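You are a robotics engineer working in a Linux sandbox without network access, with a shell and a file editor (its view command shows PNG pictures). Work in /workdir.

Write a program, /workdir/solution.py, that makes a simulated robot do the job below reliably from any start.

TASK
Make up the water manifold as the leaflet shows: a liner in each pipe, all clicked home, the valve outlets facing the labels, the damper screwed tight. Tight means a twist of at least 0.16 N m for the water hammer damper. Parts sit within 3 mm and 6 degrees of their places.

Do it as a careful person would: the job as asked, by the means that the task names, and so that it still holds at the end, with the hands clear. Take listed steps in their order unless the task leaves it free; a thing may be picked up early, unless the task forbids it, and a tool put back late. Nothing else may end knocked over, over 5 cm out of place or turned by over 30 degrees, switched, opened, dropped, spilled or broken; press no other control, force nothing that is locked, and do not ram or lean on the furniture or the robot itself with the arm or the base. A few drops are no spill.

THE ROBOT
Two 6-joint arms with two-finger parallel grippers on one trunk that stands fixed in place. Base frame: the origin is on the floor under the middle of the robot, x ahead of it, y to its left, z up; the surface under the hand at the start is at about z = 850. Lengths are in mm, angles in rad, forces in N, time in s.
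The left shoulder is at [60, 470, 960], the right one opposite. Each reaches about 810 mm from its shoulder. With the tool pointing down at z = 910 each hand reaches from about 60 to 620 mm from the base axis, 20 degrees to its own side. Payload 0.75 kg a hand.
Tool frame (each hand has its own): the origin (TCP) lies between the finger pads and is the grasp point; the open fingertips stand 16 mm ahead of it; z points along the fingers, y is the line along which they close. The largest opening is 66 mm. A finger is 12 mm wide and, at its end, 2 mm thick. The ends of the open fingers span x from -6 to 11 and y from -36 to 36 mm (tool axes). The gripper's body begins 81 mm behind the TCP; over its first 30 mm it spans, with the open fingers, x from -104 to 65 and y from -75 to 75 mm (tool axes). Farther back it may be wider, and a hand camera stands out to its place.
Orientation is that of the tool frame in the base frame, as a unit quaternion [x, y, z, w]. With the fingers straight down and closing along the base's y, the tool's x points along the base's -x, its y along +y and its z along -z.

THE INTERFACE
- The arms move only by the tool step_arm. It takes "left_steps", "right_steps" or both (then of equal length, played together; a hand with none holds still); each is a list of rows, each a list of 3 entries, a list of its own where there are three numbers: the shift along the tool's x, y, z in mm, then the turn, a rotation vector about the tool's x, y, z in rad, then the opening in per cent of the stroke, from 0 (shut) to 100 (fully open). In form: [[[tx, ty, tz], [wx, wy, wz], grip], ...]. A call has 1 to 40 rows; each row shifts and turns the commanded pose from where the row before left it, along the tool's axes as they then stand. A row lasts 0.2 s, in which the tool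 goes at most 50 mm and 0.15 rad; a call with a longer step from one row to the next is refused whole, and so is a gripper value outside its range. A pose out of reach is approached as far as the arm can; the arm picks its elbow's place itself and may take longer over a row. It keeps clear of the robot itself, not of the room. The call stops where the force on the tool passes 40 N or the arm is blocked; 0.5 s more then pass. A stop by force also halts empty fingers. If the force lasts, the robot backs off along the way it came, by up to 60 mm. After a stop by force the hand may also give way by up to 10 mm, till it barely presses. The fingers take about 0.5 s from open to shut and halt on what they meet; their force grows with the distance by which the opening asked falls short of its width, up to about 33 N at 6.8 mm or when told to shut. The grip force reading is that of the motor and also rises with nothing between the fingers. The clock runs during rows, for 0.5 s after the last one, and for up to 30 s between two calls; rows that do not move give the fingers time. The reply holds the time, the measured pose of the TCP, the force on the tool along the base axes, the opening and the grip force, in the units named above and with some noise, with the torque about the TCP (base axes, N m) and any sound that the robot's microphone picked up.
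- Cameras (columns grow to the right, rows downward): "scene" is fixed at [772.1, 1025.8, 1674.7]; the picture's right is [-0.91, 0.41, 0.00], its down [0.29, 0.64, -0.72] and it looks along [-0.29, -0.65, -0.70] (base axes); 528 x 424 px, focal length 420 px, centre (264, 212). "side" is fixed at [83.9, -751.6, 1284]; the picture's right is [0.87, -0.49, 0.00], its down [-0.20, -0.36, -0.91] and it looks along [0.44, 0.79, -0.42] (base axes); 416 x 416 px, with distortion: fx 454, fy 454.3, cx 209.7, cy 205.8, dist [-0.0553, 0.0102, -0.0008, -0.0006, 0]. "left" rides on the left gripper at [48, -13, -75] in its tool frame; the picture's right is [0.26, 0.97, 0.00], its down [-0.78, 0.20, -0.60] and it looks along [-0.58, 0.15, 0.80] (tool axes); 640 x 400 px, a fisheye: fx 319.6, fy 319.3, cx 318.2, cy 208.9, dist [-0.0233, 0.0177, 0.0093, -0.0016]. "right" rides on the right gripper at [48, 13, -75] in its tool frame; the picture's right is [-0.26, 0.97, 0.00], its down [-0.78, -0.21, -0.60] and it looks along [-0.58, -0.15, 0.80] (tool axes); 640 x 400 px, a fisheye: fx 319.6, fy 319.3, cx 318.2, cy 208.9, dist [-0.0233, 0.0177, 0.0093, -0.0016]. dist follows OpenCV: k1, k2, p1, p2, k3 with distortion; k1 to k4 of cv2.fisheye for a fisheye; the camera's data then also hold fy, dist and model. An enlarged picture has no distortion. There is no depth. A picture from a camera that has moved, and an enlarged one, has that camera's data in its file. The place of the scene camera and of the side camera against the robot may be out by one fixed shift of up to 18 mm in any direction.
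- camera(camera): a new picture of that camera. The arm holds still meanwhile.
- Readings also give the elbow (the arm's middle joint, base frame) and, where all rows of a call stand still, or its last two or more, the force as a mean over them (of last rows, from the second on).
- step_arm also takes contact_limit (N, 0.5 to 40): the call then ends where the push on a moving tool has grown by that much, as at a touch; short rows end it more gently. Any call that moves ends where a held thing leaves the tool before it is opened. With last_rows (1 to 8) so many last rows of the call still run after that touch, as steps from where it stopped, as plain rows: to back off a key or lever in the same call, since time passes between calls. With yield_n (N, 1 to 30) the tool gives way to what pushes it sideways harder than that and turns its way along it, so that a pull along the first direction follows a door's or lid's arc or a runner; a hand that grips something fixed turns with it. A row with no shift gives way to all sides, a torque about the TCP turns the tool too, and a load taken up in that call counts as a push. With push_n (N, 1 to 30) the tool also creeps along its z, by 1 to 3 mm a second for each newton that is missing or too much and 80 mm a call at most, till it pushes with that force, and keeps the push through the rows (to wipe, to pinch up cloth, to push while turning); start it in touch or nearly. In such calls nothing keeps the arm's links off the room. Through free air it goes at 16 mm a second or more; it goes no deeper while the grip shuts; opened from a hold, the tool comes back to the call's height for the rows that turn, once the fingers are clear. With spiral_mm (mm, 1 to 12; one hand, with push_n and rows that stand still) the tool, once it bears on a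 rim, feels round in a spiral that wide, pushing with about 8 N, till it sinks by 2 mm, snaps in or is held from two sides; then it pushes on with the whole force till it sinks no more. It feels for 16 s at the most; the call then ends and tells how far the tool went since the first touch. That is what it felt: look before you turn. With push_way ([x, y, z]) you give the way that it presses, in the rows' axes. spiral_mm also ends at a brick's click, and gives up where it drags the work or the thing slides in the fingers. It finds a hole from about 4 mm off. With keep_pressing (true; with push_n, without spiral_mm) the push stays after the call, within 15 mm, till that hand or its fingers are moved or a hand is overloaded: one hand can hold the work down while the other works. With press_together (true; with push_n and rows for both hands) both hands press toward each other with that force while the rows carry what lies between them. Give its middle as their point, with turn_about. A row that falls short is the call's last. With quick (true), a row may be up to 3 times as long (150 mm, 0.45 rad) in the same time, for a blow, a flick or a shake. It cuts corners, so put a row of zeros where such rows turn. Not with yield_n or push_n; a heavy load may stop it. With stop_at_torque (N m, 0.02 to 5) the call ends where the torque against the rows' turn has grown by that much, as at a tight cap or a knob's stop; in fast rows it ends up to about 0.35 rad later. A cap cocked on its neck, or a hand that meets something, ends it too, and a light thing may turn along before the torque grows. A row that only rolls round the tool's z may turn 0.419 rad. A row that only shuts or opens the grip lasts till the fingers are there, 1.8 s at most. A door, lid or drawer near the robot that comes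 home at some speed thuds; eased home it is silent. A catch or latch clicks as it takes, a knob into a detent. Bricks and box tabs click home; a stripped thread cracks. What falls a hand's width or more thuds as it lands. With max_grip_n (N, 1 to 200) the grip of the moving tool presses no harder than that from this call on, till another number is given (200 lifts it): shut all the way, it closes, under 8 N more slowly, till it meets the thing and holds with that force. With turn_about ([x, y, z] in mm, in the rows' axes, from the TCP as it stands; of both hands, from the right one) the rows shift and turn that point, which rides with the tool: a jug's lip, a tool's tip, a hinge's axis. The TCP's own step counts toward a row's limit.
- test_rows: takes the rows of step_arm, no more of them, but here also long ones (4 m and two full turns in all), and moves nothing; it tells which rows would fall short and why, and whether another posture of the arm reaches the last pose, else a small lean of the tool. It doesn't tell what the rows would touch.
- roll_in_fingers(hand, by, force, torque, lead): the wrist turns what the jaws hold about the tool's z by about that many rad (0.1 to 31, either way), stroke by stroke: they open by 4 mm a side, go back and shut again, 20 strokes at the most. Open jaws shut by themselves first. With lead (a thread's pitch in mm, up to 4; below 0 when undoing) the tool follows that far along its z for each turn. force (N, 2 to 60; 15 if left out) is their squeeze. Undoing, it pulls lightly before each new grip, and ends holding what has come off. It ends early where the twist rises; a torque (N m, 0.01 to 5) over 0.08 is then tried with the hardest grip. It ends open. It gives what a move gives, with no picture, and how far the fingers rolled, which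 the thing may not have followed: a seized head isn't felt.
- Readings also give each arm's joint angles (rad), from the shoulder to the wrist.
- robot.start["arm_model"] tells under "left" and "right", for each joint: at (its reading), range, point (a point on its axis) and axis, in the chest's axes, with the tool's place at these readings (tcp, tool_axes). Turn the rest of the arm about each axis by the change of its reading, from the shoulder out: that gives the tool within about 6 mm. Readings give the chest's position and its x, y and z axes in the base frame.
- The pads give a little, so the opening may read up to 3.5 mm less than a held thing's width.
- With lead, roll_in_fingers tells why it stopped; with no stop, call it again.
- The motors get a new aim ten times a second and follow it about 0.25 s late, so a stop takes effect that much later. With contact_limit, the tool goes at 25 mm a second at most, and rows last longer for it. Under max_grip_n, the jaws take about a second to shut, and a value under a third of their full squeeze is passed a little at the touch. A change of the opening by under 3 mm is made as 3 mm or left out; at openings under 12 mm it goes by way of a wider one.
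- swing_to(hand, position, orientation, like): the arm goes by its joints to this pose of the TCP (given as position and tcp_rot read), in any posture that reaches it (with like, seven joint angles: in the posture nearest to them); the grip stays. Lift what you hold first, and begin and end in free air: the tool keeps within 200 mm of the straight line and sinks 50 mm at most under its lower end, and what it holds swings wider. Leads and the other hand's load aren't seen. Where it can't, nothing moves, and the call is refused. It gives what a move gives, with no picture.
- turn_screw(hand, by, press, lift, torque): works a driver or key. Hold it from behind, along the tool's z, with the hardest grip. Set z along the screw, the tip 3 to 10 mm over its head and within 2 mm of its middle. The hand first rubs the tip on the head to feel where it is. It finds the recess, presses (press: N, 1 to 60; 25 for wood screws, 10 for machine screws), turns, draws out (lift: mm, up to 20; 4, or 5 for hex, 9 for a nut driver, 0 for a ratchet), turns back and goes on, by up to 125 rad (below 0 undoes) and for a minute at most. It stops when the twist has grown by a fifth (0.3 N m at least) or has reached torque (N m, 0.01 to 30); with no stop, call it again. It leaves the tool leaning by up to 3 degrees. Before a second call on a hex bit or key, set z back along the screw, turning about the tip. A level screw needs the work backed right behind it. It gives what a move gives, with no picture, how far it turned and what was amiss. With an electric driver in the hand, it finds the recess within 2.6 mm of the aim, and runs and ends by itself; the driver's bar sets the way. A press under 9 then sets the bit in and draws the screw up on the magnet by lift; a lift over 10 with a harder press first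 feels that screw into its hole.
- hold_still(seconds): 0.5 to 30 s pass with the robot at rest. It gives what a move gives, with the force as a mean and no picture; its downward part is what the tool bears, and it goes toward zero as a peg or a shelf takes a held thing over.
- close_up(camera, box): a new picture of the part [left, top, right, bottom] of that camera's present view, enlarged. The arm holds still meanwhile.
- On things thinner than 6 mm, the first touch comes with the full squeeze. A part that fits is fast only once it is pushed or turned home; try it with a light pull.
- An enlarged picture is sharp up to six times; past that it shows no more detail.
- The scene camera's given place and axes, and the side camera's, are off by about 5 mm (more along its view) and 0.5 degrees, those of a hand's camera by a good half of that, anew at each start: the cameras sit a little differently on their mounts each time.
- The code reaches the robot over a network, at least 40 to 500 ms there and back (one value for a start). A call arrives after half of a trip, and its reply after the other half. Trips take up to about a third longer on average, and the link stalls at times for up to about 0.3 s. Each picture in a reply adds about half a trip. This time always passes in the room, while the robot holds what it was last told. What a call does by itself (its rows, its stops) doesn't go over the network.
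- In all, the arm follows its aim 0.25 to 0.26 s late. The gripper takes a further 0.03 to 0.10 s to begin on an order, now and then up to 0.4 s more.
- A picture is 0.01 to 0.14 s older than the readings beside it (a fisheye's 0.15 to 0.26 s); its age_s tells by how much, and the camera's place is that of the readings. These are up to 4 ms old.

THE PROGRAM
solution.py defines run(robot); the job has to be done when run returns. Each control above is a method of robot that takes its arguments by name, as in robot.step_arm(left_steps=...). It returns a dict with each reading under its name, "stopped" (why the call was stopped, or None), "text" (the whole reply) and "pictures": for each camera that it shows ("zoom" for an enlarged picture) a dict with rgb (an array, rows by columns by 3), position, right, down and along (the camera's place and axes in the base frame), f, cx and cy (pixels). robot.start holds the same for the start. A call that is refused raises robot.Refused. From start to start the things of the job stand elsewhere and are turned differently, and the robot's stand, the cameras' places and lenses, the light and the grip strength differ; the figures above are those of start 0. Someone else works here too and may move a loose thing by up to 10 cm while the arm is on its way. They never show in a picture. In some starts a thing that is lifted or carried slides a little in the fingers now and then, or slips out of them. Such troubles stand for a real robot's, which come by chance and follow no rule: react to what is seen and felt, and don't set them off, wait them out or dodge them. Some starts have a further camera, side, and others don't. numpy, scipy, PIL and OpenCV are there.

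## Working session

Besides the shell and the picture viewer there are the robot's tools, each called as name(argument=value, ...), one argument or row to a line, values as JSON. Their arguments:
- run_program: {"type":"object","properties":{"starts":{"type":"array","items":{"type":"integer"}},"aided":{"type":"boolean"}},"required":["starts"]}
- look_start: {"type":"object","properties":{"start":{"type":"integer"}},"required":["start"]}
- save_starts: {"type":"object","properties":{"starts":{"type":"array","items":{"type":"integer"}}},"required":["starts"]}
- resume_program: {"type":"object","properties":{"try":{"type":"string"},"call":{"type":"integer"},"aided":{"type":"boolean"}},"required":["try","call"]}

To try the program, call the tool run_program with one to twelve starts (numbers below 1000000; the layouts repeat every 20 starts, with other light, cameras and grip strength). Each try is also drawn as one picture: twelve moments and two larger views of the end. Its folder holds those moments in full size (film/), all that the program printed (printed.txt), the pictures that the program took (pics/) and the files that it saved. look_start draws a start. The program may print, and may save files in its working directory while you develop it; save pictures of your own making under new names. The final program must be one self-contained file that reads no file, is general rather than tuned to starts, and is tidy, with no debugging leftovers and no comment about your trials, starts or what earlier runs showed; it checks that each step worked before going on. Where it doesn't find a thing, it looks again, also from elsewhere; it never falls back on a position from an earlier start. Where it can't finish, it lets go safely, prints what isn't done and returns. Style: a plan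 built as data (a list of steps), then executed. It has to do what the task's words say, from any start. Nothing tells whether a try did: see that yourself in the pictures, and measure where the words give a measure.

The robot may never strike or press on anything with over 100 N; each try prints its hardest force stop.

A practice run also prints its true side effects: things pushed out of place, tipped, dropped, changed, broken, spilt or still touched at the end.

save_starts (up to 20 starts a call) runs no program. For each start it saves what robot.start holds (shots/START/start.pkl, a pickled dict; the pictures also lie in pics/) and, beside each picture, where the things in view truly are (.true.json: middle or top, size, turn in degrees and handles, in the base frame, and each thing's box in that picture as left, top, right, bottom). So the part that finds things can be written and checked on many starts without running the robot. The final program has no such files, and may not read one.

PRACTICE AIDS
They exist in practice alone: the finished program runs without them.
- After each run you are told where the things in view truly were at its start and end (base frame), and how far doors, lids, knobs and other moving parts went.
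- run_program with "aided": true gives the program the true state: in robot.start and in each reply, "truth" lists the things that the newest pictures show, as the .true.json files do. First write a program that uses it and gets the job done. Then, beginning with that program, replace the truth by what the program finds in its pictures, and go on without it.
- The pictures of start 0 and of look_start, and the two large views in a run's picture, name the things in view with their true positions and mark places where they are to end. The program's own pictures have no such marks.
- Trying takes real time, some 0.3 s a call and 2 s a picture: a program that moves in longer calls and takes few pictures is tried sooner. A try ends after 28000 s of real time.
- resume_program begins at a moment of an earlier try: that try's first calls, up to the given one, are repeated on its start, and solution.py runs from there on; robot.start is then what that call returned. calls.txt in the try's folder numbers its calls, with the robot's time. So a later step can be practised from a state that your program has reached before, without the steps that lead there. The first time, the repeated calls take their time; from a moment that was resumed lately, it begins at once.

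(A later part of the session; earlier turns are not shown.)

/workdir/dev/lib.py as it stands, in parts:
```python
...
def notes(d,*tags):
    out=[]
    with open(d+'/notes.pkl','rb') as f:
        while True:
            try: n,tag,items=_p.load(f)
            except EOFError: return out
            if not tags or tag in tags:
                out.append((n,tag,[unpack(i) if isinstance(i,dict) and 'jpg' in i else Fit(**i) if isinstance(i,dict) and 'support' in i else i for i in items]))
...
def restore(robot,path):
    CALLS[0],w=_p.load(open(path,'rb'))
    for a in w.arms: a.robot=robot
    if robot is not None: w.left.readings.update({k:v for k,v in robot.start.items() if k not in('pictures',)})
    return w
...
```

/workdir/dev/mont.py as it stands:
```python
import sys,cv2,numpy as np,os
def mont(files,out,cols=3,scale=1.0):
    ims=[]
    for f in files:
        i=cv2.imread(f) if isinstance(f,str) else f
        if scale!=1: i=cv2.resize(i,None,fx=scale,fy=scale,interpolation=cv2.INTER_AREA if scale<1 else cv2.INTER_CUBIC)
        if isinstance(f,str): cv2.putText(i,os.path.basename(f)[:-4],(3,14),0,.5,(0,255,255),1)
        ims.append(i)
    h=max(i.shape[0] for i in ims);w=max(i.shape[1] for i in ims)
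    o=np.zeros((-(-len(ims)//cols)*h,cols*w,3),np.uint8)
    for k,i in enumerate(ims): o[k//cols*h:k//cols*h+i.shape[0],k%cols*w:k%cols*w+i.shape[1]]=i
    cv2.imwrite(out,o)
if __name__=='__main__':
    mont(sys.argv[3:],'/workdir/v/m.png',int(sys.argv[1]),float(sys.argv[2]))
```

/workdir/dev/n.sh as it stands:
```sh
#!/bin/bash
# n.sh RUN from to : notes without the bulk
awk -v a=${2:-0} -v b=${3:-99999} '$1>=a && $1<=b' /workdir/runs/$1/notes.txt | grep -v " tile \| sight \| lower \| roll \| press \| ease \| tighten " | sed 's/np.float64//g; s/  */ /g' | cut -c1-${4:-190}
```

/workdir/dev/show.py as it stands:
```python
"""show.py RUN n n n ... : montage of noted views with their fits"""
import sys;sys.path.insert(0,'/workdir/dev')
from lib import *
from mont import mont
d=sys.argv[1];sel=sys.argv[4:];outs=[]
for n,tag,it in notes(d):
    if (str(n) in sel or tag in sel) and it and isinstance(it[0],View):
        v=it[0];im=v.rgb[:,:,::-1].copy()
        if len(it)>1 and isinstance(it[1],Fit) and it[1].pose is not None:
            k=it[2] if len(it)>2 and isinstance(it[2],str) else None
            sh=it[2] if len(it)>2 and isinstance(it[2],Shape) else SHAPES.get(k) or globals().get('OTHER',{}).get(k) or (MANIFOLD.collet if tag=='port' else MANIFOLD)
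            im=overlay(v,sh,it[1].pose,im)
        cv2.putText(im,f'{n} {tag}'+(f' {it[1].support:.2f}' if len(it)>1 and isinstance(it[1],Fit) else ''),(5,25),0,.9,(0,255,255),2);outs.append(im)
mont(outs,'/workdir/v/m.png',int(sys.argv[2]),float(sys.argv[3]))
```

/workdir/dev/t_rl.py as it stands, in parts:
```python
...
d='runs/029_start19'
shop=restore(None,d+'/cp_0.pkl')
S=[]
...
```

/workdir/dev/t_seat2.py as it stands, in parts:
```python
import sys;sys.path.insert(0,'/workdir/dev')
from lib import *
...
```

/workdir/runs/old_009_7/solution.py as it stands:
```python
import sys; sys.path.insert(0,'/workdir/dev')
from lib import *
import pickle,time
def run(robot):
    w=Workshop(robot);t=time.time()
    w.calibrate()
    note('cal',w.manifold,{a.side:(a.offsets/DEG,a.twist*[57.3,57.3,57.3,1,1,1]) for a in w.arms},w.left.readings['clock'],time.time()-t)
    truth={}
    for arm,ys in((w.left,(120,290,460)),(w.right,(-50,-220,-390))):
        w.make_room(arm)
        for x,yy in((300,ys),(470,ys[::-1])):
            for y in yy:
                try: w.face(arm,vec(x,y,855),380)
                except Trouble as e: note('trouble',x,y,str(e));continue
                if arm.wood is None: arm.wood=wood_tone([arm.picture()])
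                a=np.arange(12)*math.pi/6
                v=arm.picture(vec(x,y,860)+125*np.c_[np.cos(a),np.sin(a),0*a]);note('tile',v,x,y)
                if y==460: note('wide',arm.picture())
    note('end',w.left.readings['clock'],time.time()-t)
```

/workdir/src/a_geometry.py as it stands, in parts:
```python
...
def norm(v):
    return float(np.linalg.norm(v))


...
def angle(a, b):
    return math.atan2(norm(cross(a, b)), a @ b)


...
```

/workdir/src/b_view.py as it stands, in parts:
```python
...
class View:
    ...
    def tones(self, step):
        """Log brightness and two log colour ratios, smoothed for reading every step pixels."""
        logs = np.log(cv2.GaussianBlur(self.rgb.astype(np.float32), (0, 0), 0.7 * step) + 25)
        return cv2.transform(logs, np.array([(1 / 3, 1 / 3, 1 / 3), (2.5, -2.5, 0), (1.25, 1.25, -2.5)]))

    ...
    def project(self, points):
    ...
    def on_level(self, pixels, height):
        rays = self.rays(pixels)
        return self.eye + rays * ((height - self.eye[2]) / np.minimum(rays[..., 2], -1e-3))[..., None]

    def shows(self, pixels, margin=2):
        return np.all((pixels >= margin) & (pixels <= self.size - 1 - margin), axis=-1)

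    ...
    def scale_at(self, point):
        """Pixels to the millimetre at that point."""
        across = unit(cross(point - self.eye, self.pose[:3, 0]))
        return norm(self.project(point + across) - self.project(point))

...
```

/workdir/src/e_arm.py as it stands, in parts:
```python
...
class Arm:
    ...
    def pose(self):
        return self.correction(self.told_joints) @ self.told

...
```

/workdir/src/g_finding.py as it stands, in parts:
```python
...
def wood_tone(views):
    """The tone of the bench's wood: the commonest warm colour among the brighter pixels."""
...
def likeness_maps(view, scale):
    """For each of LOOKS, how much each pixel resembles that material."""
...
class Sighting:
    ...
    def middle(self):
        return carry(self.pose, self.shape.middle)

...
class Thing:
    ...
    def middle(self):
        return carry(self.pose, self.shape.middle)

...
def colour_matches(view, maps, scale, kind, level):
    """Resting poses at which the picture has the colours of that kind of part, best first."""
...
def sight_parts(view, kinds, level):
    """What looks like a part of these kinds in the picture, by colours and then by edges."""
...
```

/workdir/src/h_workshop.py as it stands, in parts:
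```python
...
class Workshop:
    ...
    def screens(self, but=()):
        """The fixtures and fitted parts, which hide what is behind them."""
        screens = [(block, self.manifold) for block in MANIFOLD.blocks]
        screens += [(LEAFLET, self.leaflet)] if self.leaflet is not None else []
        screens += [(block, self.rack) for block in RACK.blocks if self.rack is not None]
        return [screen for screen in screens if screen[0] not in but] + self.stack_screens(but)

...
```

```bash
cd /workdir; awk '/STEP damper on/{p=1} /STEP long pipe/{exit} p' runs/030_start23/notes.txt | grep -v " tile \| roll \| tighten " | sed 's/np.float64//g; s/  */ /g' | cut -c1-170 | head -50; echo; awk '/STEP yellow wheel on/{p=1} /STEP green wheel/{if(p)exit} p' runs/030_start23/notes.txt | grep -v " tile \| roll \| tighten " | sed 's/np.float64//g; s/  */ /g' | cut -c1-170 | head -90
```

```text
53 STEP damper on the damper port 194.30 cp 0 call 108
54 hold damper [ 421.44 -279.69 865.37] right side 180 0 0 36 48.00 3.11
55 inspect view fit 0.79/199 damper [-0.31 -1.04 1.56 0.78 0.33 -0.82] [0.79]
56 inspect view fit 0.78/186 damper [ 0.13 0.19 -0.04 -0.1 -0.5 -0.21] [0.78]
57 take damper 30.70 33.00 [2.5, 1.3, 6.1]
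58 seat view fit 0.76/157 damper [-103.48 39.11 -102.31 -36.43 -0.7 6.31] [0.03 0.88 0.05] [ 1. -0. -0.]
59 meeting top 4 619 [[ -0.39 0.77 -0.49] [ 320.7 -60.9 1044.58]]
60 seat view fit 0.82/151 damper [-103.5 39.18 -103.22 -36.4 0.18 6.35] [-0.08 -0.21 0.82] [ 1. 0. -0.01]
61 taker view fit 0.83/95 damper [ 0.54 0.36 40.04 -2.7 0.33 0.89]
62 taker view fit 0.78/109 damper [ 0.02 -0.06 40.06 -0.22 -0.1 0.9 ]
63 take damper 30.70 32.90 [2.4, -6.3, 4.3]
64 seat view fit 0.86/102 damper [ -48.46 -173.3 0.14 0.96 0.64 67.87] [-0.14 -0.07 0.25] [ 0. -0.01 -1. ]
65 yaw 105.00 0.32 0.87 [-17.97 -12.19 -24.92]
66 seat view fit 0.85/102 damper [104.1 146.48 -0.51 0.82 0.57 68.13] [-1.82 -1.09 -1.2 ] [ 0.02 -0.02 -1. ]
67 target view fit 0.66/102 [ 0.05 0.07 -0. -0.3 -0.76 1.37]
68 lower [ 1.38 0.27 12.24] [8.9, -7.2, 0.9] [-0.03 -0.14 0.1 ]
69 lower [ 0.19 -0.29 8.2 ] [9.6, -10.0, 1.7] [-0.06 0.01 -0.01]
70 lower [-0.55 0.28 3.62] [11.1, -10.1, 1.6] [0.14 0.29 0.02]
71 lower [-0.65 0.37 3.63] [9.5, -8.8, 0.9] [0.15 0.29 0.02]
72 lower [-0.75 0.33 3.73] [2.1, -0.6, -0.8] [0.14 0.29 0.02]
73 lower [ 0.08 -0.2 6.08] [-2.4, 1.7, 0.7] [ 0.01 0.11 -0.03]
74 lower [ 0.7 -0.96 5.35] [6.5, -5.5, 0.8] [-0.04 -0.14 0.03]
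75 lower [ 0.04 -0.31 0.71] [11.0, -9.9, 1.6] [ 0.01 0.11 -0.01]
76 lower [ 0.54 -0.56 -1.1 ] [9.4, -9.0, 1.7] [-0.06 0.02 -0.03]
77 lower [ 0.84 -0.8 -1.53] [9.6, -8.3, 1.5] [-0.13 -0.07 -0.03]
78 lower [ 0.33 -0.3 -3.32] [8.9, -8.3, 4.1] [-0.13 -0.07 -0.06]
79 lower [ 0.33 -0.28 -3.54] [8.5, -7.3, 6.0] [-0.27 -0.25 -0.08]
80 lower [ 0.33 -0.23 -3.57] [7.2, -6.1, 8.6] [-0.34 -0.35 -0.09]
81 lower [ 0.33 -0.16 -3.67] [5.4, -5.2, 6.0] [-0.34 -0.35 -0.09]
82 lower [ 0.44 -0.32 -3.7 ] [5.1, -4.9, 9.6] [-0.55 -0.62 -0.02]
83 TROUBLE damper on the damper port Trouble('the damper met the rim') 
84 yaw 90.00 0.37 0.87 [-17.52 11.58 -25.53]
85 seat view fit 0.88/98 damper [127.2 125.32 0.17 -1. -0.52 66.93] [0.15 0.03 0.52] [ 0.01 -0.01 -1. ]
86 target view fit 0.83/103 [ 0.07 0. 0. -0.32 -0.7 1.38]
87 lower [-0.16 2.41 20.7 ] [-9.7, 8.3, 0.3] [-1.12 -1.06 -0.1 ]
88 lower [-0.09 1.33 19.42] [-9.1, 7.4, 0.5] [-0.16 -0.25 -0.01]
89 lower [-0.74 0.21 17.27] [-10.0, 8.8, 0.9] [-0.01 -0.09 -0.02]
90 lower [ 0.54 -1.16 17.3 ] [-2.3, 2.0, 0.3] [-0.25 -0.34 -0.03]
91 lower [ 0.73 -1.25 14.01] [3.2, -0.5, 0.8] [-0.25 -0.33 -0.06]
92 lower [ 0.22 -0.77 8.93] [3.7, -4.1, 2.0] [-0.01 -0.09 -0.09]
93 lower [-0.1 -0.51 5.28] [6.1, -5.0, 2.0] [ 0.07 -0. 0.04]
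94 lower [-0.11 -0.4 2.58] [6.8, -5.8, 1.5] [0.15 0.08 0.01]
95 lower [-0.52 -0.25 -0.71] [6.9, -5.5, 1.7] [ 0.23 0.16 -0.01]
96 lower [ 0.06 -0.85 -1.03] [4.6, -3.3, 0.9] [ 0.07 -0. -0.02]
97 lower [ 0.55 -1.14 -3.15] [5.1, -4.2, 2.2] [ 0.07 -0. -0.04]
98 lower [ 0.13 0.06 -5.99] [8.0, -7.0, 6.4] [ 0.15 0.24 -0.07]
104 regrip view fit 0.92/110 damper [-0.49 -0.76 -1.02] [-0.49 -0.76 6.98]
105 take damper 31.00 33.20 [4.3, -5.4, 0.3]
111 regrip view fit 0.90/107 damper [-1.63 -0.04 -1.31] [-2.12 -0.8 5.67]
112 take damper 30.60 33.00 [9.2, -8.6, 0.3]

654 STEP yellow wheel on the dishes port 1551.50 cp 14 call 1155
683 hold yellow wheel [371.01 -96.01 862.15] left top 0 25 0 15 48.50 1.58
684 inspect view fit 0.54/136 yellow wheel [-4.03 -7.34 21.13 0.02 1.69 2.64] [0.54]
685 inspect view fit 0.47/127 yellow wheel [-7.21 -4.96 12.51 1.52 -1.44 1.03] [0.47]
686 touch [-7.77 3.72 16.04] [-3.5, 4.6, -0.9] [-0.12, -0.15, 0.01]
687 take yellow wheel 32.20 32.60 [5.5, -8.2, 0.9]
688 seat view fit 0.77/142 yellow wheel [ -82.28 -150.25 6.94 6.66 0.41 18.55] [-8.44 -2.05 1.01] [ 0.36 0.01 -0.93]
689 yaw 270.00 1.60 1.20 [-19.13 0.36 -34.04]
690 seat view fit 0.81/142 yellow wheel [102.03 127.25 19.73 -1.78 -1.64 19.56] [-0.02 1.81 1.02] [ 0.37 0.01 -0.93]
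691 target view fit 0.78/136 [-0.19 0.17 -0.24 -1.1 0.68 1.09]
692 lower [-2.19 -0.79 10.35] [9.9, -9.3, 2.9] [-0.26 0.31 -0.36]
693 lower [-1.71 -1.02 9.54] [10.6, -8.7, 3.1] [-0.08 0.32 -0.42]
694 lower [-0.37 -0.5 8.97] [9.8, -8.0, 3.7] [ 0.06 0.47 -0.32]
695 lower [0.03 0.19 5.24] [10.7, -8.1, 2.9] [ 0.01 0.39 -0.44]
696 lower [ 0.46 -0.18 3.73] [8.2, -7.4, 3.3] [ 0.03 0.38 -0.53]
697 lower [0.66 0.24 0.2 ] [10.5, -8.6, 3.4] [-0.01 0.13 -0.74]
698 lower [ 0.72 0.23 -0.4 ] [11.4, -8.9, 2.8] [0.02 0.29 0.16]
699 lower [ 0.02 0.77 -0.39] [9.9, -8.9, 2.8] [0.01 0.28 0.24]
700 lower [ 0.15 0.73 -0.41] [8.7, -6.9, 3.1] [0.08 0.21 0.33]
701 lower [ 0.47 0.75 -2. ] [8.7, -7.3, 3.6] [0.08 0.21 0.32]
702 lower [-0.1 0.86 -3.99] [10.0, -8.2, 3.3] [0.08 0.19 0.38]
703 press [-1.3 -0.18 -5.29] [-2.6, 4.3, -1.3] 0 [-0.71 1.32 0.04]
704 press [-0.88 -0.38 -5.4 ] [-7.6, 8.3, -4.4] 0 [-0.45 0.6 0.1 ]
705 press [-0.96 -2.81 -7.44] [2.1, 3.1, 4.1] 0 [-0.74 1.26 -0.21]
706 press [-0.59 -2.17 -8.14] [1.0, 1.7, 5.4] 0 [-0.52 0.77 -0.42]
707 press [-0.45 -1.98 -8.39] [-4.5, 5.6, 1.3] 0 [-0.19 0.1 -0.35]
708 press [-0.62 -2.35 -9.95] [3.4, -0.3, 15.9] 0 [-0.44 0.35 -0.33]
709 press [ -0.69 -2.05 -10.07] [6.4, -2.2, 16.0] 0 [ 0.11 0.43 -0.09]
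710 press [ -0.78 -1.94 -10.08] [6.8, -2.0, 14.7] 0 [ 0.11 0.43 -0.09]
711 press [ -1.26 -2.21 -10.81] [-2.3, 7.4, 13.9] 0 [-0.57 0.9 -0.06]
712 press [ -1.29 -2.31 -10.93] [-1.5, 4.0, 16.0] 0 [-0.64 0.99 -0.15]
713 press [ -1.1 -2.06 -10.89] [3.6, 0.9, 17.7] 0 [-0.21 0.27 -0.14]
714 press [ -0.99 -2.41 -11.03] [-0.8, 5.9, 23.6] 0 [ 0.06 0.35 -0.27]
715 press [ -1.06 -2.53 -11.05] [1.5, 1.8, 24.7] 0 [ 0.14 0.43 -0.26]
716 press [ -1.11 -2.43 -11.04] [-1.7, 5.9, 21.5] 0 [ 0.01 0.43 -0.44]
717 press [ -1.13 -2.42 -11.3 ] [-1.3, 4.4, 31.4] 0 [-0.27 0.98 -0.34]
718 press [ -1.73 -2.13 -11.3 ] [-5.6, 9.4, 23.0] 0 [-0.53 0.91 -0.3 ]
719 press [ -1.34 -2.18 -11.21] [2.3, 1.1, 29.3] 0 [-0.32 0.66 -0.02]
720 press [ -0.84 -1.12 -10.62] [2.8, -1.9, 3.8] 0 [-0.28 0.75 0.24]
721 ease [ -0.48 -0.58 -10.38] [-5.7, 5.9, -3.5] 0 [-0.08 0.6 -0.05]
722 base view fit 0.81/267 [ 0.11 0.39 0.06 0.43 -1.32 0.82]
723 fitted view fit 0.76/143 yellow wheel [-1.2 0.53 24.21 0.27 0.57 1.83] [0.76, 0.76, 0.28, 0.18] False
724 lower [ 0.83 -1.5 7.17] [9.7, -5.2, 3.9] [-0.12 -0.3 0.35]
725 lower [-0.42 -0.53 5.28] [10.0, -5.1, 3.9] [-0.15 -0.42 0.22]
726 lower [-0.44 -0.59 2.79] [9.7, -6.2, 3.7] [-0.15 -0.42 0.2 ]
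727 lower [-0.12 -0.76 1.15] [9.4, -5.4, 2.6] [-0.12 -0.31 0.19]
728 lower [ 0.44 -0.85 0.74] [7.7, -5.6, 5.9] [-0.17 -0.06 0.17]
729 lower [-0.14 -0.35 0.8 ] [10.1, -6.5, 5.0] [-0.15 0.05 0.05]
730 lower [-0.39 -0.19 0.75] [9.2, -6.0, 7.3] [-0.2 0.3 0.15]
731 lower [-0.26 -0.02 0.74] [8.2, -4.4, 8.2] [-0.17 0.41 0.03]
732 lower [ 0.02 -0.03 0.67] [6.9, -4.9, 9.3] [-0.19 0.77 0.13]
733 lower [-0.24 0.29 0.57] [7.0, -3.2, 9.3] [-0.05 0.85 0.01]
734 lower [-1.09 0.99 0.52] [-5.1, 3.5, 2.9] [-0.17 0.41 0.13]
735 lower [-0.85 0.8 0.46] [-5.9, 3.7, 1.1] [-0.23 0.18 0.14]
736 lower [-0.85 0.8 0.56] [-5.7, 4.1, 1.3] [-0.23 0.18 0.14]
737 lower [-0.09 0.54 0.39] [-8.2, 4.1, 1.6] [-0.26 0.07 0.16]
738 lower [ 0.55 -0.08 0.54] [0.5, 0.4, 9.4] [-0.23 0.18 0.15]
739 lower [ 1.14 -0.45 0.48] [3.6, -2.3, 14.5] [-0.25 0.55 0.14]
740 press [ 0.99 -0.21 0.47] [3.1, -2.3, 15.0] 0 [-0.03 0.5 0.14]
741 press [0.21 0.29 0.26] [-4.3, 1.6, 11.9] 0 [0.11 0.1 0.05]
742 press [ 0.25 0.06 -0.93] [1.8, 0.2, 22.9] 1 [ 0.16 -0.15 0.05]
743 ease [-0.07 0.14 -0.71] [-5.0, 3.5, 5.0] 1 [ 0.13 -0.26 -0.06]
744 ease [ 0.33 0.03 -0.64] [-0.6, 0.8, 5.7] 1 [ 0.05 -0.12 0.05]
745 ease [ 0.63 0.27 -0.53] [7.4, -4.4, 6.6] 1 [-0.06 0.38 0.14]
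746 ease [-0.45 0.05 0.93] [0.0, 0.3, -4.7] 1 [-0.35 0.2 -0.33]
747 TROUBLE yellow wheel on the dishes port Trouble('the yellow wheel was not yet home') 
748 base view fit 0.82/271 [-0. 0.47 -0.06 -0.04 0.61 0.38]
749 fitted view fit 0.75/143 yellow wheel [-0.48 0.41 23.84 0.22 0.3 1.17] [0.75, 0.75, 0.25, 0.23] True
```

```bash
cd /workdir; dev/n.sh 030_start23 52 52 1300; dev/n.sh 030_start23 654 683 200; python3 dev/show.py runs/030_start23 4 0.42 655 656 684 685 688 690 691 723
```

```text
52 things stop end 0.92 [ 427. -128. 862.] 89; valve 0.83 [ 461. -209. 862.] 90; liner 0.80 [508. 336. 863.] 1; liner 0.79 [336. 214. 863.] 0; liner 0.77 [350. 309. 863.] 0; blue wheel 0.77 [374. -8. 861.] 1; liner 0.74 [534. 455. 863.] 0; short pipe 0.74 [395. 504. 897.] 1; short pipe 0.72 [439. 501. 897.] 0; green wheel 0.71 [ 497. -146. 861.] 1; damper 0.69 [ 421. -280. 865.] 90; long pipe 0.62 [483. 499. 919.] 1; valve 0.61 [454. 2. 862.] 90; valve 0.59 [519. -26. 862.] 90; yellow wheel 0.54 [371. -96. 862.] 52; pipe stub 0.44 [531. 520. 857.] 91;
654 STEP yellow wheel on the dishes port 1551.50 cp 14 call 1155
683 hold yellow wheel [371.01 -96.01 862.15] left top 0 25 0 15 48.50 1.58
```

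View /workdir/v/m.png

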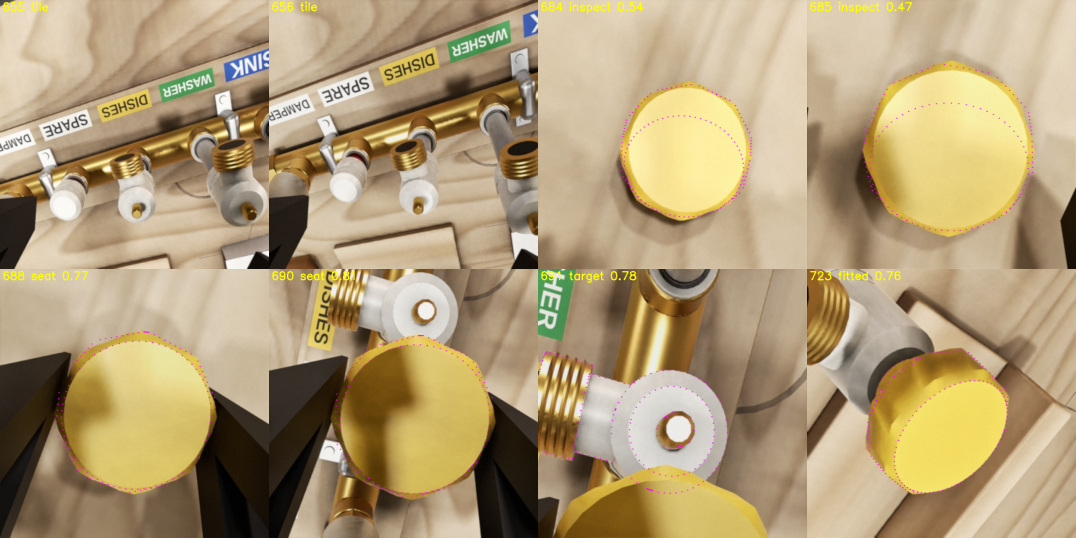

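```bash
cd /workdir; cat > dev/t_one.py <<'E'
"""t_one.py RUN kind x y [from to]: sightings near a spot in the noted tiles"""
import sys;sys.path.insert(0,'/workdir/dev')
from lib import *
from mont import mont
d='runs/'+sys.argv[1];kind=sys.argv[2];xy=vec(float(sys.argv[3]),float(sys.argv[4]));a,b=(int(x) for x in (sys.argv[5:7] or (0,9999)))
shop=restore(None,d+'/cp_0.pkl');ims=[]
for n,tag,it in notes(d,'tile'):
    v=it[0]
    if a<=n<=b and v.shows(v.project(np.r_[xy,860]),30):
        v.arm=shop.left if v.arm.side=='left' else shop.right
        v.screens=shop.screens(but=[RACK.liner_step])
        scale=v.scale_at(v.on_level(v.size/2,shop.level));maps=likeness_maps(v,scale)
        c=[s for s in colour_matches(v,maps,scale,kind,shop.level) if norm(s.middle[:2]-xy)<25]
        print(n,v.arm.side,'colour',[(round(s.colour,2),round(angle(s.pose[:3,2],Z)/DEG)) for s in c])
        ss=[s for s in sight_parts(v,[kind],shop.level) if norm(s.middle[:2]-xy)<25]
        print('   ',[(round(s.colour,2),round(s.support,2),round(angle(s.pose[:3,2],Z)/DEG)) for s in ss])
        p=v.project(np.r_[xy,860]).astype(int);r=int(45*scale)
        im=np.pad(v.rgb[:,:,::-1],((r,r),(r,r),(0,0)))[p[1]:p[1]+2*r,p[0]:p[0]+2*r]
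        m=np.pad(maps[LOOKS.index(SHAPES[kind].colour)],r)[p[1]:p[1]+2*r,p[0]:p[0]+2*r]
        ims+=[cv2.resize(im,(200,200)),cv2.resize(np.dstack([m*255]*3).astype(np.uint8),(200,200))]
mont(ims[:16],'/workdir/v/m.png',4,1)
E
python3 dev/t_one.py 030_start23 "yellow wheel" 371 -96 0 52 | sed 's/np.float64//g'
```

```text
23 left colour [((0.92), 52), ((0.84), 52)]
    [((0.92), 0.66, 52), ((0.93), 0.65, 52)]
24 left colour [((0.85), 52), ((0.82), 0), ((0.8), 52), ((0.71), 52)]
    [((0.77), 0.64, 52), ((0.79), 0.82, 1), ((0.77), 0.64, 52), ((0.67), 0.5, 51)]
36 right colour [((0.5), 52), ((0.47), 90), ((0.45), 52)]
    []
41 right colour [((0.64), 52)]
    []
```

View /workdir/v/m.png

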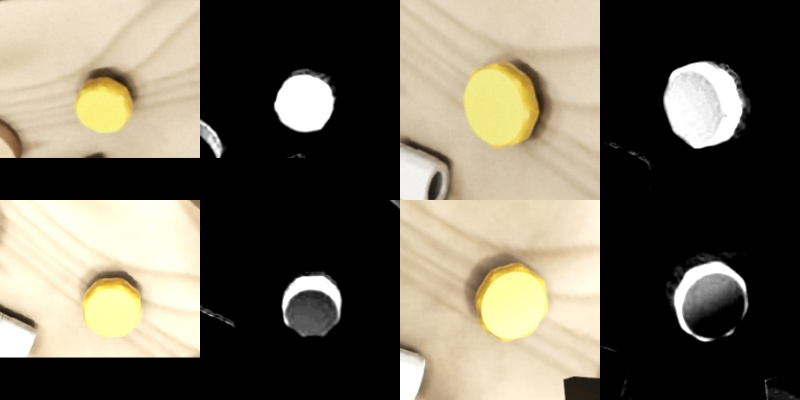

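```bash
cd /workdir; python3 - <<'E'
import sys;sys.path.insert(0,'/workdir/dev')
from lib import *
d='runs/030_start23';shop=restore(None,d+'/cp_0.pkl')
print(shop.left.wood,shop.right.wood)
for n,tag,it in notes(d,'tile'):
    if n in(23,24,36,41):
        v=it[0];p=v.project(vec(371,-96,873)).astype(int)
        print(n,v.rgb[p[1],p[0]],v.tones(1)[p[1],p[0]],v.rgb[p[1]+80,p[0]+80] if p[1]+80<v.size[1] else '',wood_tone([v]),v.rgb.shape)
import glob
for d in sorted(glob.glob('runs/030_*')+glob.glob('runs/029_*')):
    shop=restore(None,d+'/cp_0.pkl') if glob.glob(d+'/cp_0.pkl') else None
    if shop: print(d[5:],shop.left.wood,shop.right.wood,' '.join(f"{t.kind.split()[0][:5]} {t.quality:.2f}" for t in shop.things if t.quality<0.66),len(shop.things))
E
```

```text
[5.31 0.22 0.47] [5.49 0.16 0.4 ]
23 [252 242 131] [5.42 0.09 1.39]  [5.45 0.17 0.37] (640, 640, 3)
24 [242 232 134] [5.4  0.1  1.25] [203 186 158] [5.4  0.17 0.38] (640, 640, 3)
36 [255 255 175] [5.52 0.   0.84]  [5.57 0.05 0.12] (640, 640, 3)
41 [254 255 175] [ 5.52 -0.01  0.84] [33 25 14] [5.5  0.16 0.39] (640, 640, 3)
029_start10 [5.21 0.39 0.81] [5.32 0.29 0.67] dampe 0.54 16
029_start11 [5.24 0.28 0.67] [5.34 0.26 0.49]  16
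029_start13 [5.21 0.29 0.53] [5.24 0.13 0.37]  15
029_start14 [5.16 0.25 0.57] [5.4  0.16 0.47] pipe 0.61 short 0.61 16
029_start15 [5.27 0.25 0.52] [5.42 0.21 0.46]  15
029_start18 [5.37 0.24 0.46] [5.39 0.17 0.34] long 0.63 16
029_start19 [5.33 0.3  0.61] [5.36 0.19 0.42] valve 0.65 valve 0.64 liner 0.55 16
029_start3 [5.38 0.33 0.64] [5.38 0.12 0.35] pipe 0.59 16
029_start7 [5.31 0.2  0.36] [5.36 0.2  0.31] liner 0.59 valve 0.58 yello 0.52 long 0.65 16
030_start17 [5.26 0.37 0.71] [5.39 0.28 0.58]  16
030_start19 [5.33 0.3  0.61] [5.36 0.19 0.42] valve 0.64 16
030_start23 [5.31 0.22 0.47] [5.49 0.16 0.4 ] long 0.62 valve 0.61 valve 0.59 yello 0.54 pipe 0.44 16
030_start24 [5.47 0.1  0.15] [5.46 0.21 0.3 ] yello 0.64 16
030_start30 [5.4  0.35 0.7 ] [5.46 0.29 0.53] dampe 0.58 16
030_start31 [5.22 0.27 0.57] [5.27 0.19 0.44]  16
030_start32 [5.26 0.18 0.41] [5.41 0.22 0.44]  16
030_start34 [5.29 0.28 0.52] [5.33 0.23 0.48] pipe 0.53 16
030_start37 [5.36 0.2  0.57] [5.31 0.17 0.48] valve 0.66 dampe 0.61 short 0.59 16
030_start39 [5.31 0.25 0.64] [5.49 0.2  0.54] short 0.66 dampe 0.63 valve 0.59 valve 0.52 16
```

```bash
cd /workdir; awk '/STEP valve on the sink/{p=1} /STEP valve on the dishes/{exit} p' runs/030_start39/notes.txt | grep -v " tile \| roll \| tighten " | sed 's/np.float64//g; s/  */ /g' | cut -c1-150 | head -44; grep " fitted " runs/030_start39/notes.txt | tail -9 | sed 's/  */ /g' | cut -c1-120;  echo; awk '/STEP pipe stub/{p=1} /STEP liner/{exit} p' runs/030_start31/notes.txt | grep -v " tile \| roll \| tighten \| lower \| press \| ease " | sed 's/np.float64//g; s/  */ /g' | cut -c1-170 | head -30
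```

```text
438 STEP valve on the sink port 984.80 cp 10 call 762
439 hold valve [465.92 218.96 866.07] left side 0 16 -24 11 30.00 18.14
440 inspect view fit 0.86/163 valve [0.14 0.22 1.61 0.22 1.01 0.63] [0.86]
441 inspect view fit 0.84/144 valve [-0.9 0.09 0.45 -0.12 -0.42 0.69] [0.84]
442 take valve 23.10 33.50 [1.7, -1.0, 0.1]
443 seat view fit 0.91/97 valve [-99.09 -67.4 74.39 12.75 -0.78 14.87] [-0.15 0.02 -0.09] [-0.96 -0.03 -0.27]
444 meeting foot 0 0
445 set down valve left 0 [300 0] 0.00 2.13
446 seat view fit 0.92/97 valve [-97.5 -68.54 75.91 12.6 -0.76 14.77] [ 0.16 0.25 -0.72] [-0.96 -0.03 -0.26]
447 lower [ 0.19 0.63 11.44] [5.9, -8.0, 1.5] [0.14 0.26 0.06]
448 lower [ 0.61 0.12 10.54] [3.6, -5.6, 1.3] [0.03 0.38 0.05]
449 lower [ 1.03 -0.42 10.34] [2.8, -5.0, 1.8] [-0.21 0.49 0.13]
450 lower [ 0.95 -0.23 8.53] [3.4, -5.4, 2.7] [-0.21 0.6 0.14]
451 lower [0.34 0.86 4.83] [4.0, -5.8, 1.9] [-0.1 0.49 0.16]
452 lower [0.77 0.36 4.33] [2.5, -3.4, 1.6] [-0.22 0.61 0.15]
453 lower [0.78 0.53 2.63] [2.6, -4.7, 1.6] [-0.33 0.61 0.14]
454 lower [0.11 0.01 0.83] [2.5, -4.3, 1.9] [-0.33 0.72 0.14]
455 lower [-0.53 -0.21 -0.64] [-3.4, 5.0, 1.3] [-0.5 0.39 -0.34]
456 lower [-0.65 -0.11 -0.64] [-1.1, 2.6, 4.7] [-0.51 0.27 -0.23]
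457 lower [-0.65 -0.23 -0.64] [-0.4, 1.0, 7.5] [-0.63 0.28 -0.24]
458 lower [-0.45 -0.56 -0.71] [-0.1, 1.5, 11.4] [-0.76 0.16 -0.14]
459 hold valve [299.56 -0.58 866.17] right side 180 0 0 11 41.00 3.19
460 inspect view fit 0.78/182 valve [ 0.32 1.54 -2.64 7.81 -2.21 0.91] [0.78]
461 inspect view fit 0.77/182 valve [-0.13 0.03 -5.52 0.1 -0.34 -0.03] [0.77]
462 take valve 23.80 34.00 [1.1, 5.2, 0.0]
463 seat view fit 0.89/161 valve [-60.32 75.29 -59.8 -10.8 0.87 6. ] [ 0.32 -0.16 0.17] [ 1. 0.01 -0.01]
464 meeting top 4 540 [[ -0.36 0.78 -0.5 ] [ 329.71 -70.17 1022.18]]
465 seat view fit 0.77/156 valve [-72.84 67.13 -71.96 -10.49 0.71 6.16] [ 0.63 -1.33 0.09] [ 1. 0. -0.01]
466 taker view fit 0.76/203 valve [ 0.18 0.46 -0.82 -0.13 0.43 0.01]
467 taker view fit 0.82/203 valve [-0.01 -0.05 0.03 -0.51 0.34 0.82]
468 take valve 23.80 33.40 [-2.5, 4.5, -0.7]
469 seat view fit 0.80/169 valve [ -0.01 -179.86 0.95 3.09 2.47 43.37] [-0.42 -0.89 -1.23] [-0.01 -0.02 -1. ]
470 yaw 0.00 1.29 0.72 [-18.29 -0.6 -24.78]
471 seat view fit 0.80/172 valve [ -1.24 -179.33 2.15 2.67 1.58 42.14] [ 0.23 -0.43 -0.33] [-0.02 -0.02 -1. ]
472 target view fit 0.88/114 [-0.03 -0.14 0. -0.39 2.09 1.51]
473 lower [-4.82 -0.01 13.59] [-5.4, 3.4, -2.8] [-0.06 -0.5 -0.26]
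474 lower [-2.1 1.31 11.3 ] [-6.6, 1.6, -3.0] [ 0.05 -0.51 -0.26]
475 lower [-0.58 0.52 9.31] [-6.9, 3.1, -3.1] [ 0.05 -0.51 -0.26]
476 lower [ 1.03 -0.19 7.62] [-5.2, 3.1, -2.2] [ 0.05 -0.51 -0.26]
477 lower [ 2.86 -1.17 7.77] [0.8, 0.7, 1.8] [ 0.16 -0.97 -0.25]
478 lower [ 2.2 -1.05 6.66] [2.1, -2.4, 2.2] [ 0.28 -0.74 -0.25]
479 lower [ 1.78 -0.02 5.43] [-0.2, 0.1, 1.2] [ 0.4 -0.29 -0.03]
480 lower [-0.73 1.32 1.58] [2.8, -0.8, 2.9] [0.06 0.29 0.09]
481 lower [-0.83 1.33 1.38] [-0.7, 0.5, 0.7] [0.06 0.29 0.09]
614 fitted view fit 0.77/206 valve [-0.21 0.57 -0.11 1.58 0.08 0.95] [0.77, 0.46, 0.44, 0.38] True
659 fitted view fit 0.85/139 blue wheel [ 0.29 -0.35 16.61 -0.43 -0.17 0.55] [0.85, 0.84, 0.48, 0.38] True
696 fitted view fit 0.83/142 yellow wheel [-2.61 0.38 10.35 0.59 1.54 1.77] [0.83, 0.83, 0.5, 0.31] True
744 fitted view fit 0.84/144 green wheel [0.03 0.86 5.16 0.8 0.42 1.09] [0.84, 0.85, 0.41, 0.3] True
747 fitted view fit 0.95/134 damper [ 0.3 0.86 33.53 -0.27 0.1 0.28] [0.95, 0.93, 0.55, 0.55] True
750 fitted view fit 0.84/148 green wheel [0.07 0.33 8.33 0.19 0.01 0.51] [0.84, 0.84, 0.43, 0.31] True
753 fitted view fit 0.86/142 blue wheel [-0.03 -0.36 18.18 -0.61 -0.45 0.66] [0.86, 0.86, 0.52, 0.5] True
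756 fitted view fit 0.85/144 yellow wheel [-1.71 0.17 8.2 0.53 1.19 1.25] [0.85, 0.85, 0.37, 0.37] True
759 fitted view fit 0.79/108 stop end [ 0.2 -0.11 -0. 0.45 -0.19 0.16] [0.79, 0.8, 0.33, 0.32] True

264 STEP pipe stub on the spare port 588.80 cp 4 call 443
265 hold pipe stub [409.56 229.23 858.53] left side 180 0 0 16 25.00 9.92
266 inspect view fit 0.93/182 pipe stub [-0.24 1.34 -0.01 1.27 -0.11 0.19] [0.93, 0.82]
267 inspect view fit 0.95/188 pipe stub [ 0.02 -1.1 -0.01 0.09 0.05 0.12] [0.95, 0.83]
268 take pipe stub 13.60 33.20 [-1.7, 0.0, 2.6]
269 seat view fit 0.95/155 pipe stub [-126.58 0.5 -127.84 -15.33 -1.56 8.72] [-0.08 2.01 0.13] [ 1. -0.01 0.01]
270 meeting foot 0 0
271 set down pipe stub left 0 [250 30] 240.00 2.98
272 seat view fit 0.94/159 pipe stub [126.77 -0.83 127.68 -15.41 0.45 8.86] [-1.99 -0.26 0.92] [ 1. -0. 0.]
280 hold pipe stub [250.85 29.32 858.57] right side 0 0 0 16 31.00 3.97
281 inspect view fit 0.90/166 pipe stub [-0.15 0.47 -0. -0.18 -0.78 0.75] [0.9, 0.76]
282 inspect view fit 0.07/161 pipe stub [-0.78 -0.07 -0.01 -0.22 -0.09 0.21] [0.07, 0.06]
283 TROUBLE pipe stub on the spare port Trouble('the pipe stub is not where it was seen') 
286 confirm pipe stub [245.13 84.74 855.47] [(0.8123354108421184), (0.8049759695072315), (0.6164381370323001)] [array([244.09, 84.45, 858.53])]
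287 hold pipe stub [244.09 84.45 858.53] right side 180 0 0 16 31.00 3.47
288 inspect view fit 0.93/181 pipe stub [-0.88 1.17 -0.01 1.68 -1.14 -0.07] [0.93, 0.8]
289 touch [ 0.2 2.43 36.75] [2.5, 9.9, 0.7] [-0.16, 0.01, 0.04]
290 inspect view fit 0.92/179 pipe stub [ 0.19 -1.11 0. 0.15 0.6 0.37] [0.92, 0.76]
291 take pipe stub 13.60 33.20 [0.3, -1.9, 3.1]
292 seat view fit 0.96/131 pipe stub [126.86 -0.34 127.62 -12.21 1.53 8.4 ] [ 0.2 -1.88 -1.95] [ 1. -0.01 0.03]
293 meeting top 4 396 [[ -0.3 0.83 -0.48] [ 330.37 -69.8 1073.64]]
294 seat view fit 0.91/140 pipe stub [125.44 -0.54 128.85 -12.02 -0.35 6.45] [ 0.92 -0.33 1.71] [ 1. -0. -0.02]
295 TROUBLE pipe stub on the spare port Trouble('the left hand does not reach that far') 
296 meeting top 4 398 [[ -0.29 0.81 -0.51] [ 331.09 -70.99 1073.71]]
297 seat view fit 0.91/140 pipe stub [128.27 -0.23 126.29 -11.09 -0.68 8.16] [ 0.02 -0.27 -0.23] [ 1. -0. -0.02]
298 taker view fit 0.89/148 pipe stub [ 0.14 0.48 0. -0.33 -0.55 1.85]
299 taker view fit 0.89/158 pipe stub [-0.22 0.15 0. -0.36 -1.08 -0.21]
300 take pipe stub 13.60 33.40 [6.5, -13.2, 5.4]
301 seat view fit 0.97/138 pipe stub [-179.9 -0.79 -0.47 0.12 -0.15 50.3 ] [ 0.38 -0.62 0.5 ] [ 0. -0. -1.]
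302 yaw 270.00 0.95 0.68 [-11.9 11.95 -25.07]
```

```bash
cd /workdir; wc -l src/*.py; cat solution.py; ls runs | tail -15; cat dev/ed.py; cat dev/build.py
```

```text
   187 src/a_geometry.py
   236 src/b_view.py
   361 src/c_shapes.py
    84 src/d_bench.py
   250 src/e_arm.py
    42 src/f_calibration.py
   344 src/g_finding.py
   142 src/h_workshop.py
   186 src/i_survey.py
   428 src/j_handling.py
   375 src/k_fitting.py
    95 src/z_plan.py
  2730 total
import sys; sys.path.insert(0,'/workdir/dev')
from lib import *
029_start18
029_start19
029_start3
029_start7
030_start17
030_start19
030_start23
030_start24
030_start30
030_start31
030_start32
030_start34
030_start37
030_start39
old_009_7
def sub(path,*pairs):
    p='/workdir/src/'+path;s=open(p).read()
    for a,b in zip(pairs[::2],pairs[1::2]):
        assert s.count(a)==1,(path,s.count(a),a[:80])
        s=s.replace(a,b)
    open(p,'w').write(s)
def between(path,a,b,new):
    p='/workdir/src/'+path;s=open(p).read()
    i=s.index(a);j=s.index(b,i+1) if b else len(s)
    open(p,'w').write(s[:i]+new+s[j:])
"""concatenate the sources into one file without the development log"""
import glob,re,sys
text=''.join(open(f).read() for f in sorted(glob.glob('/workdir/src/*.py')))
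lines=[l for l in text.split('\n') if not re.match(r'\s*note\(',l)]
text='\n'.join(lines)
assert 'note(' not in text and 'checkpoint' not in text
compile(text,'solution.py','exec')
open(sys.argv[1] if len(sys.argv)>1 else '/workdir/solution.py','w').write(text)
print(len(lines),'lines')
```

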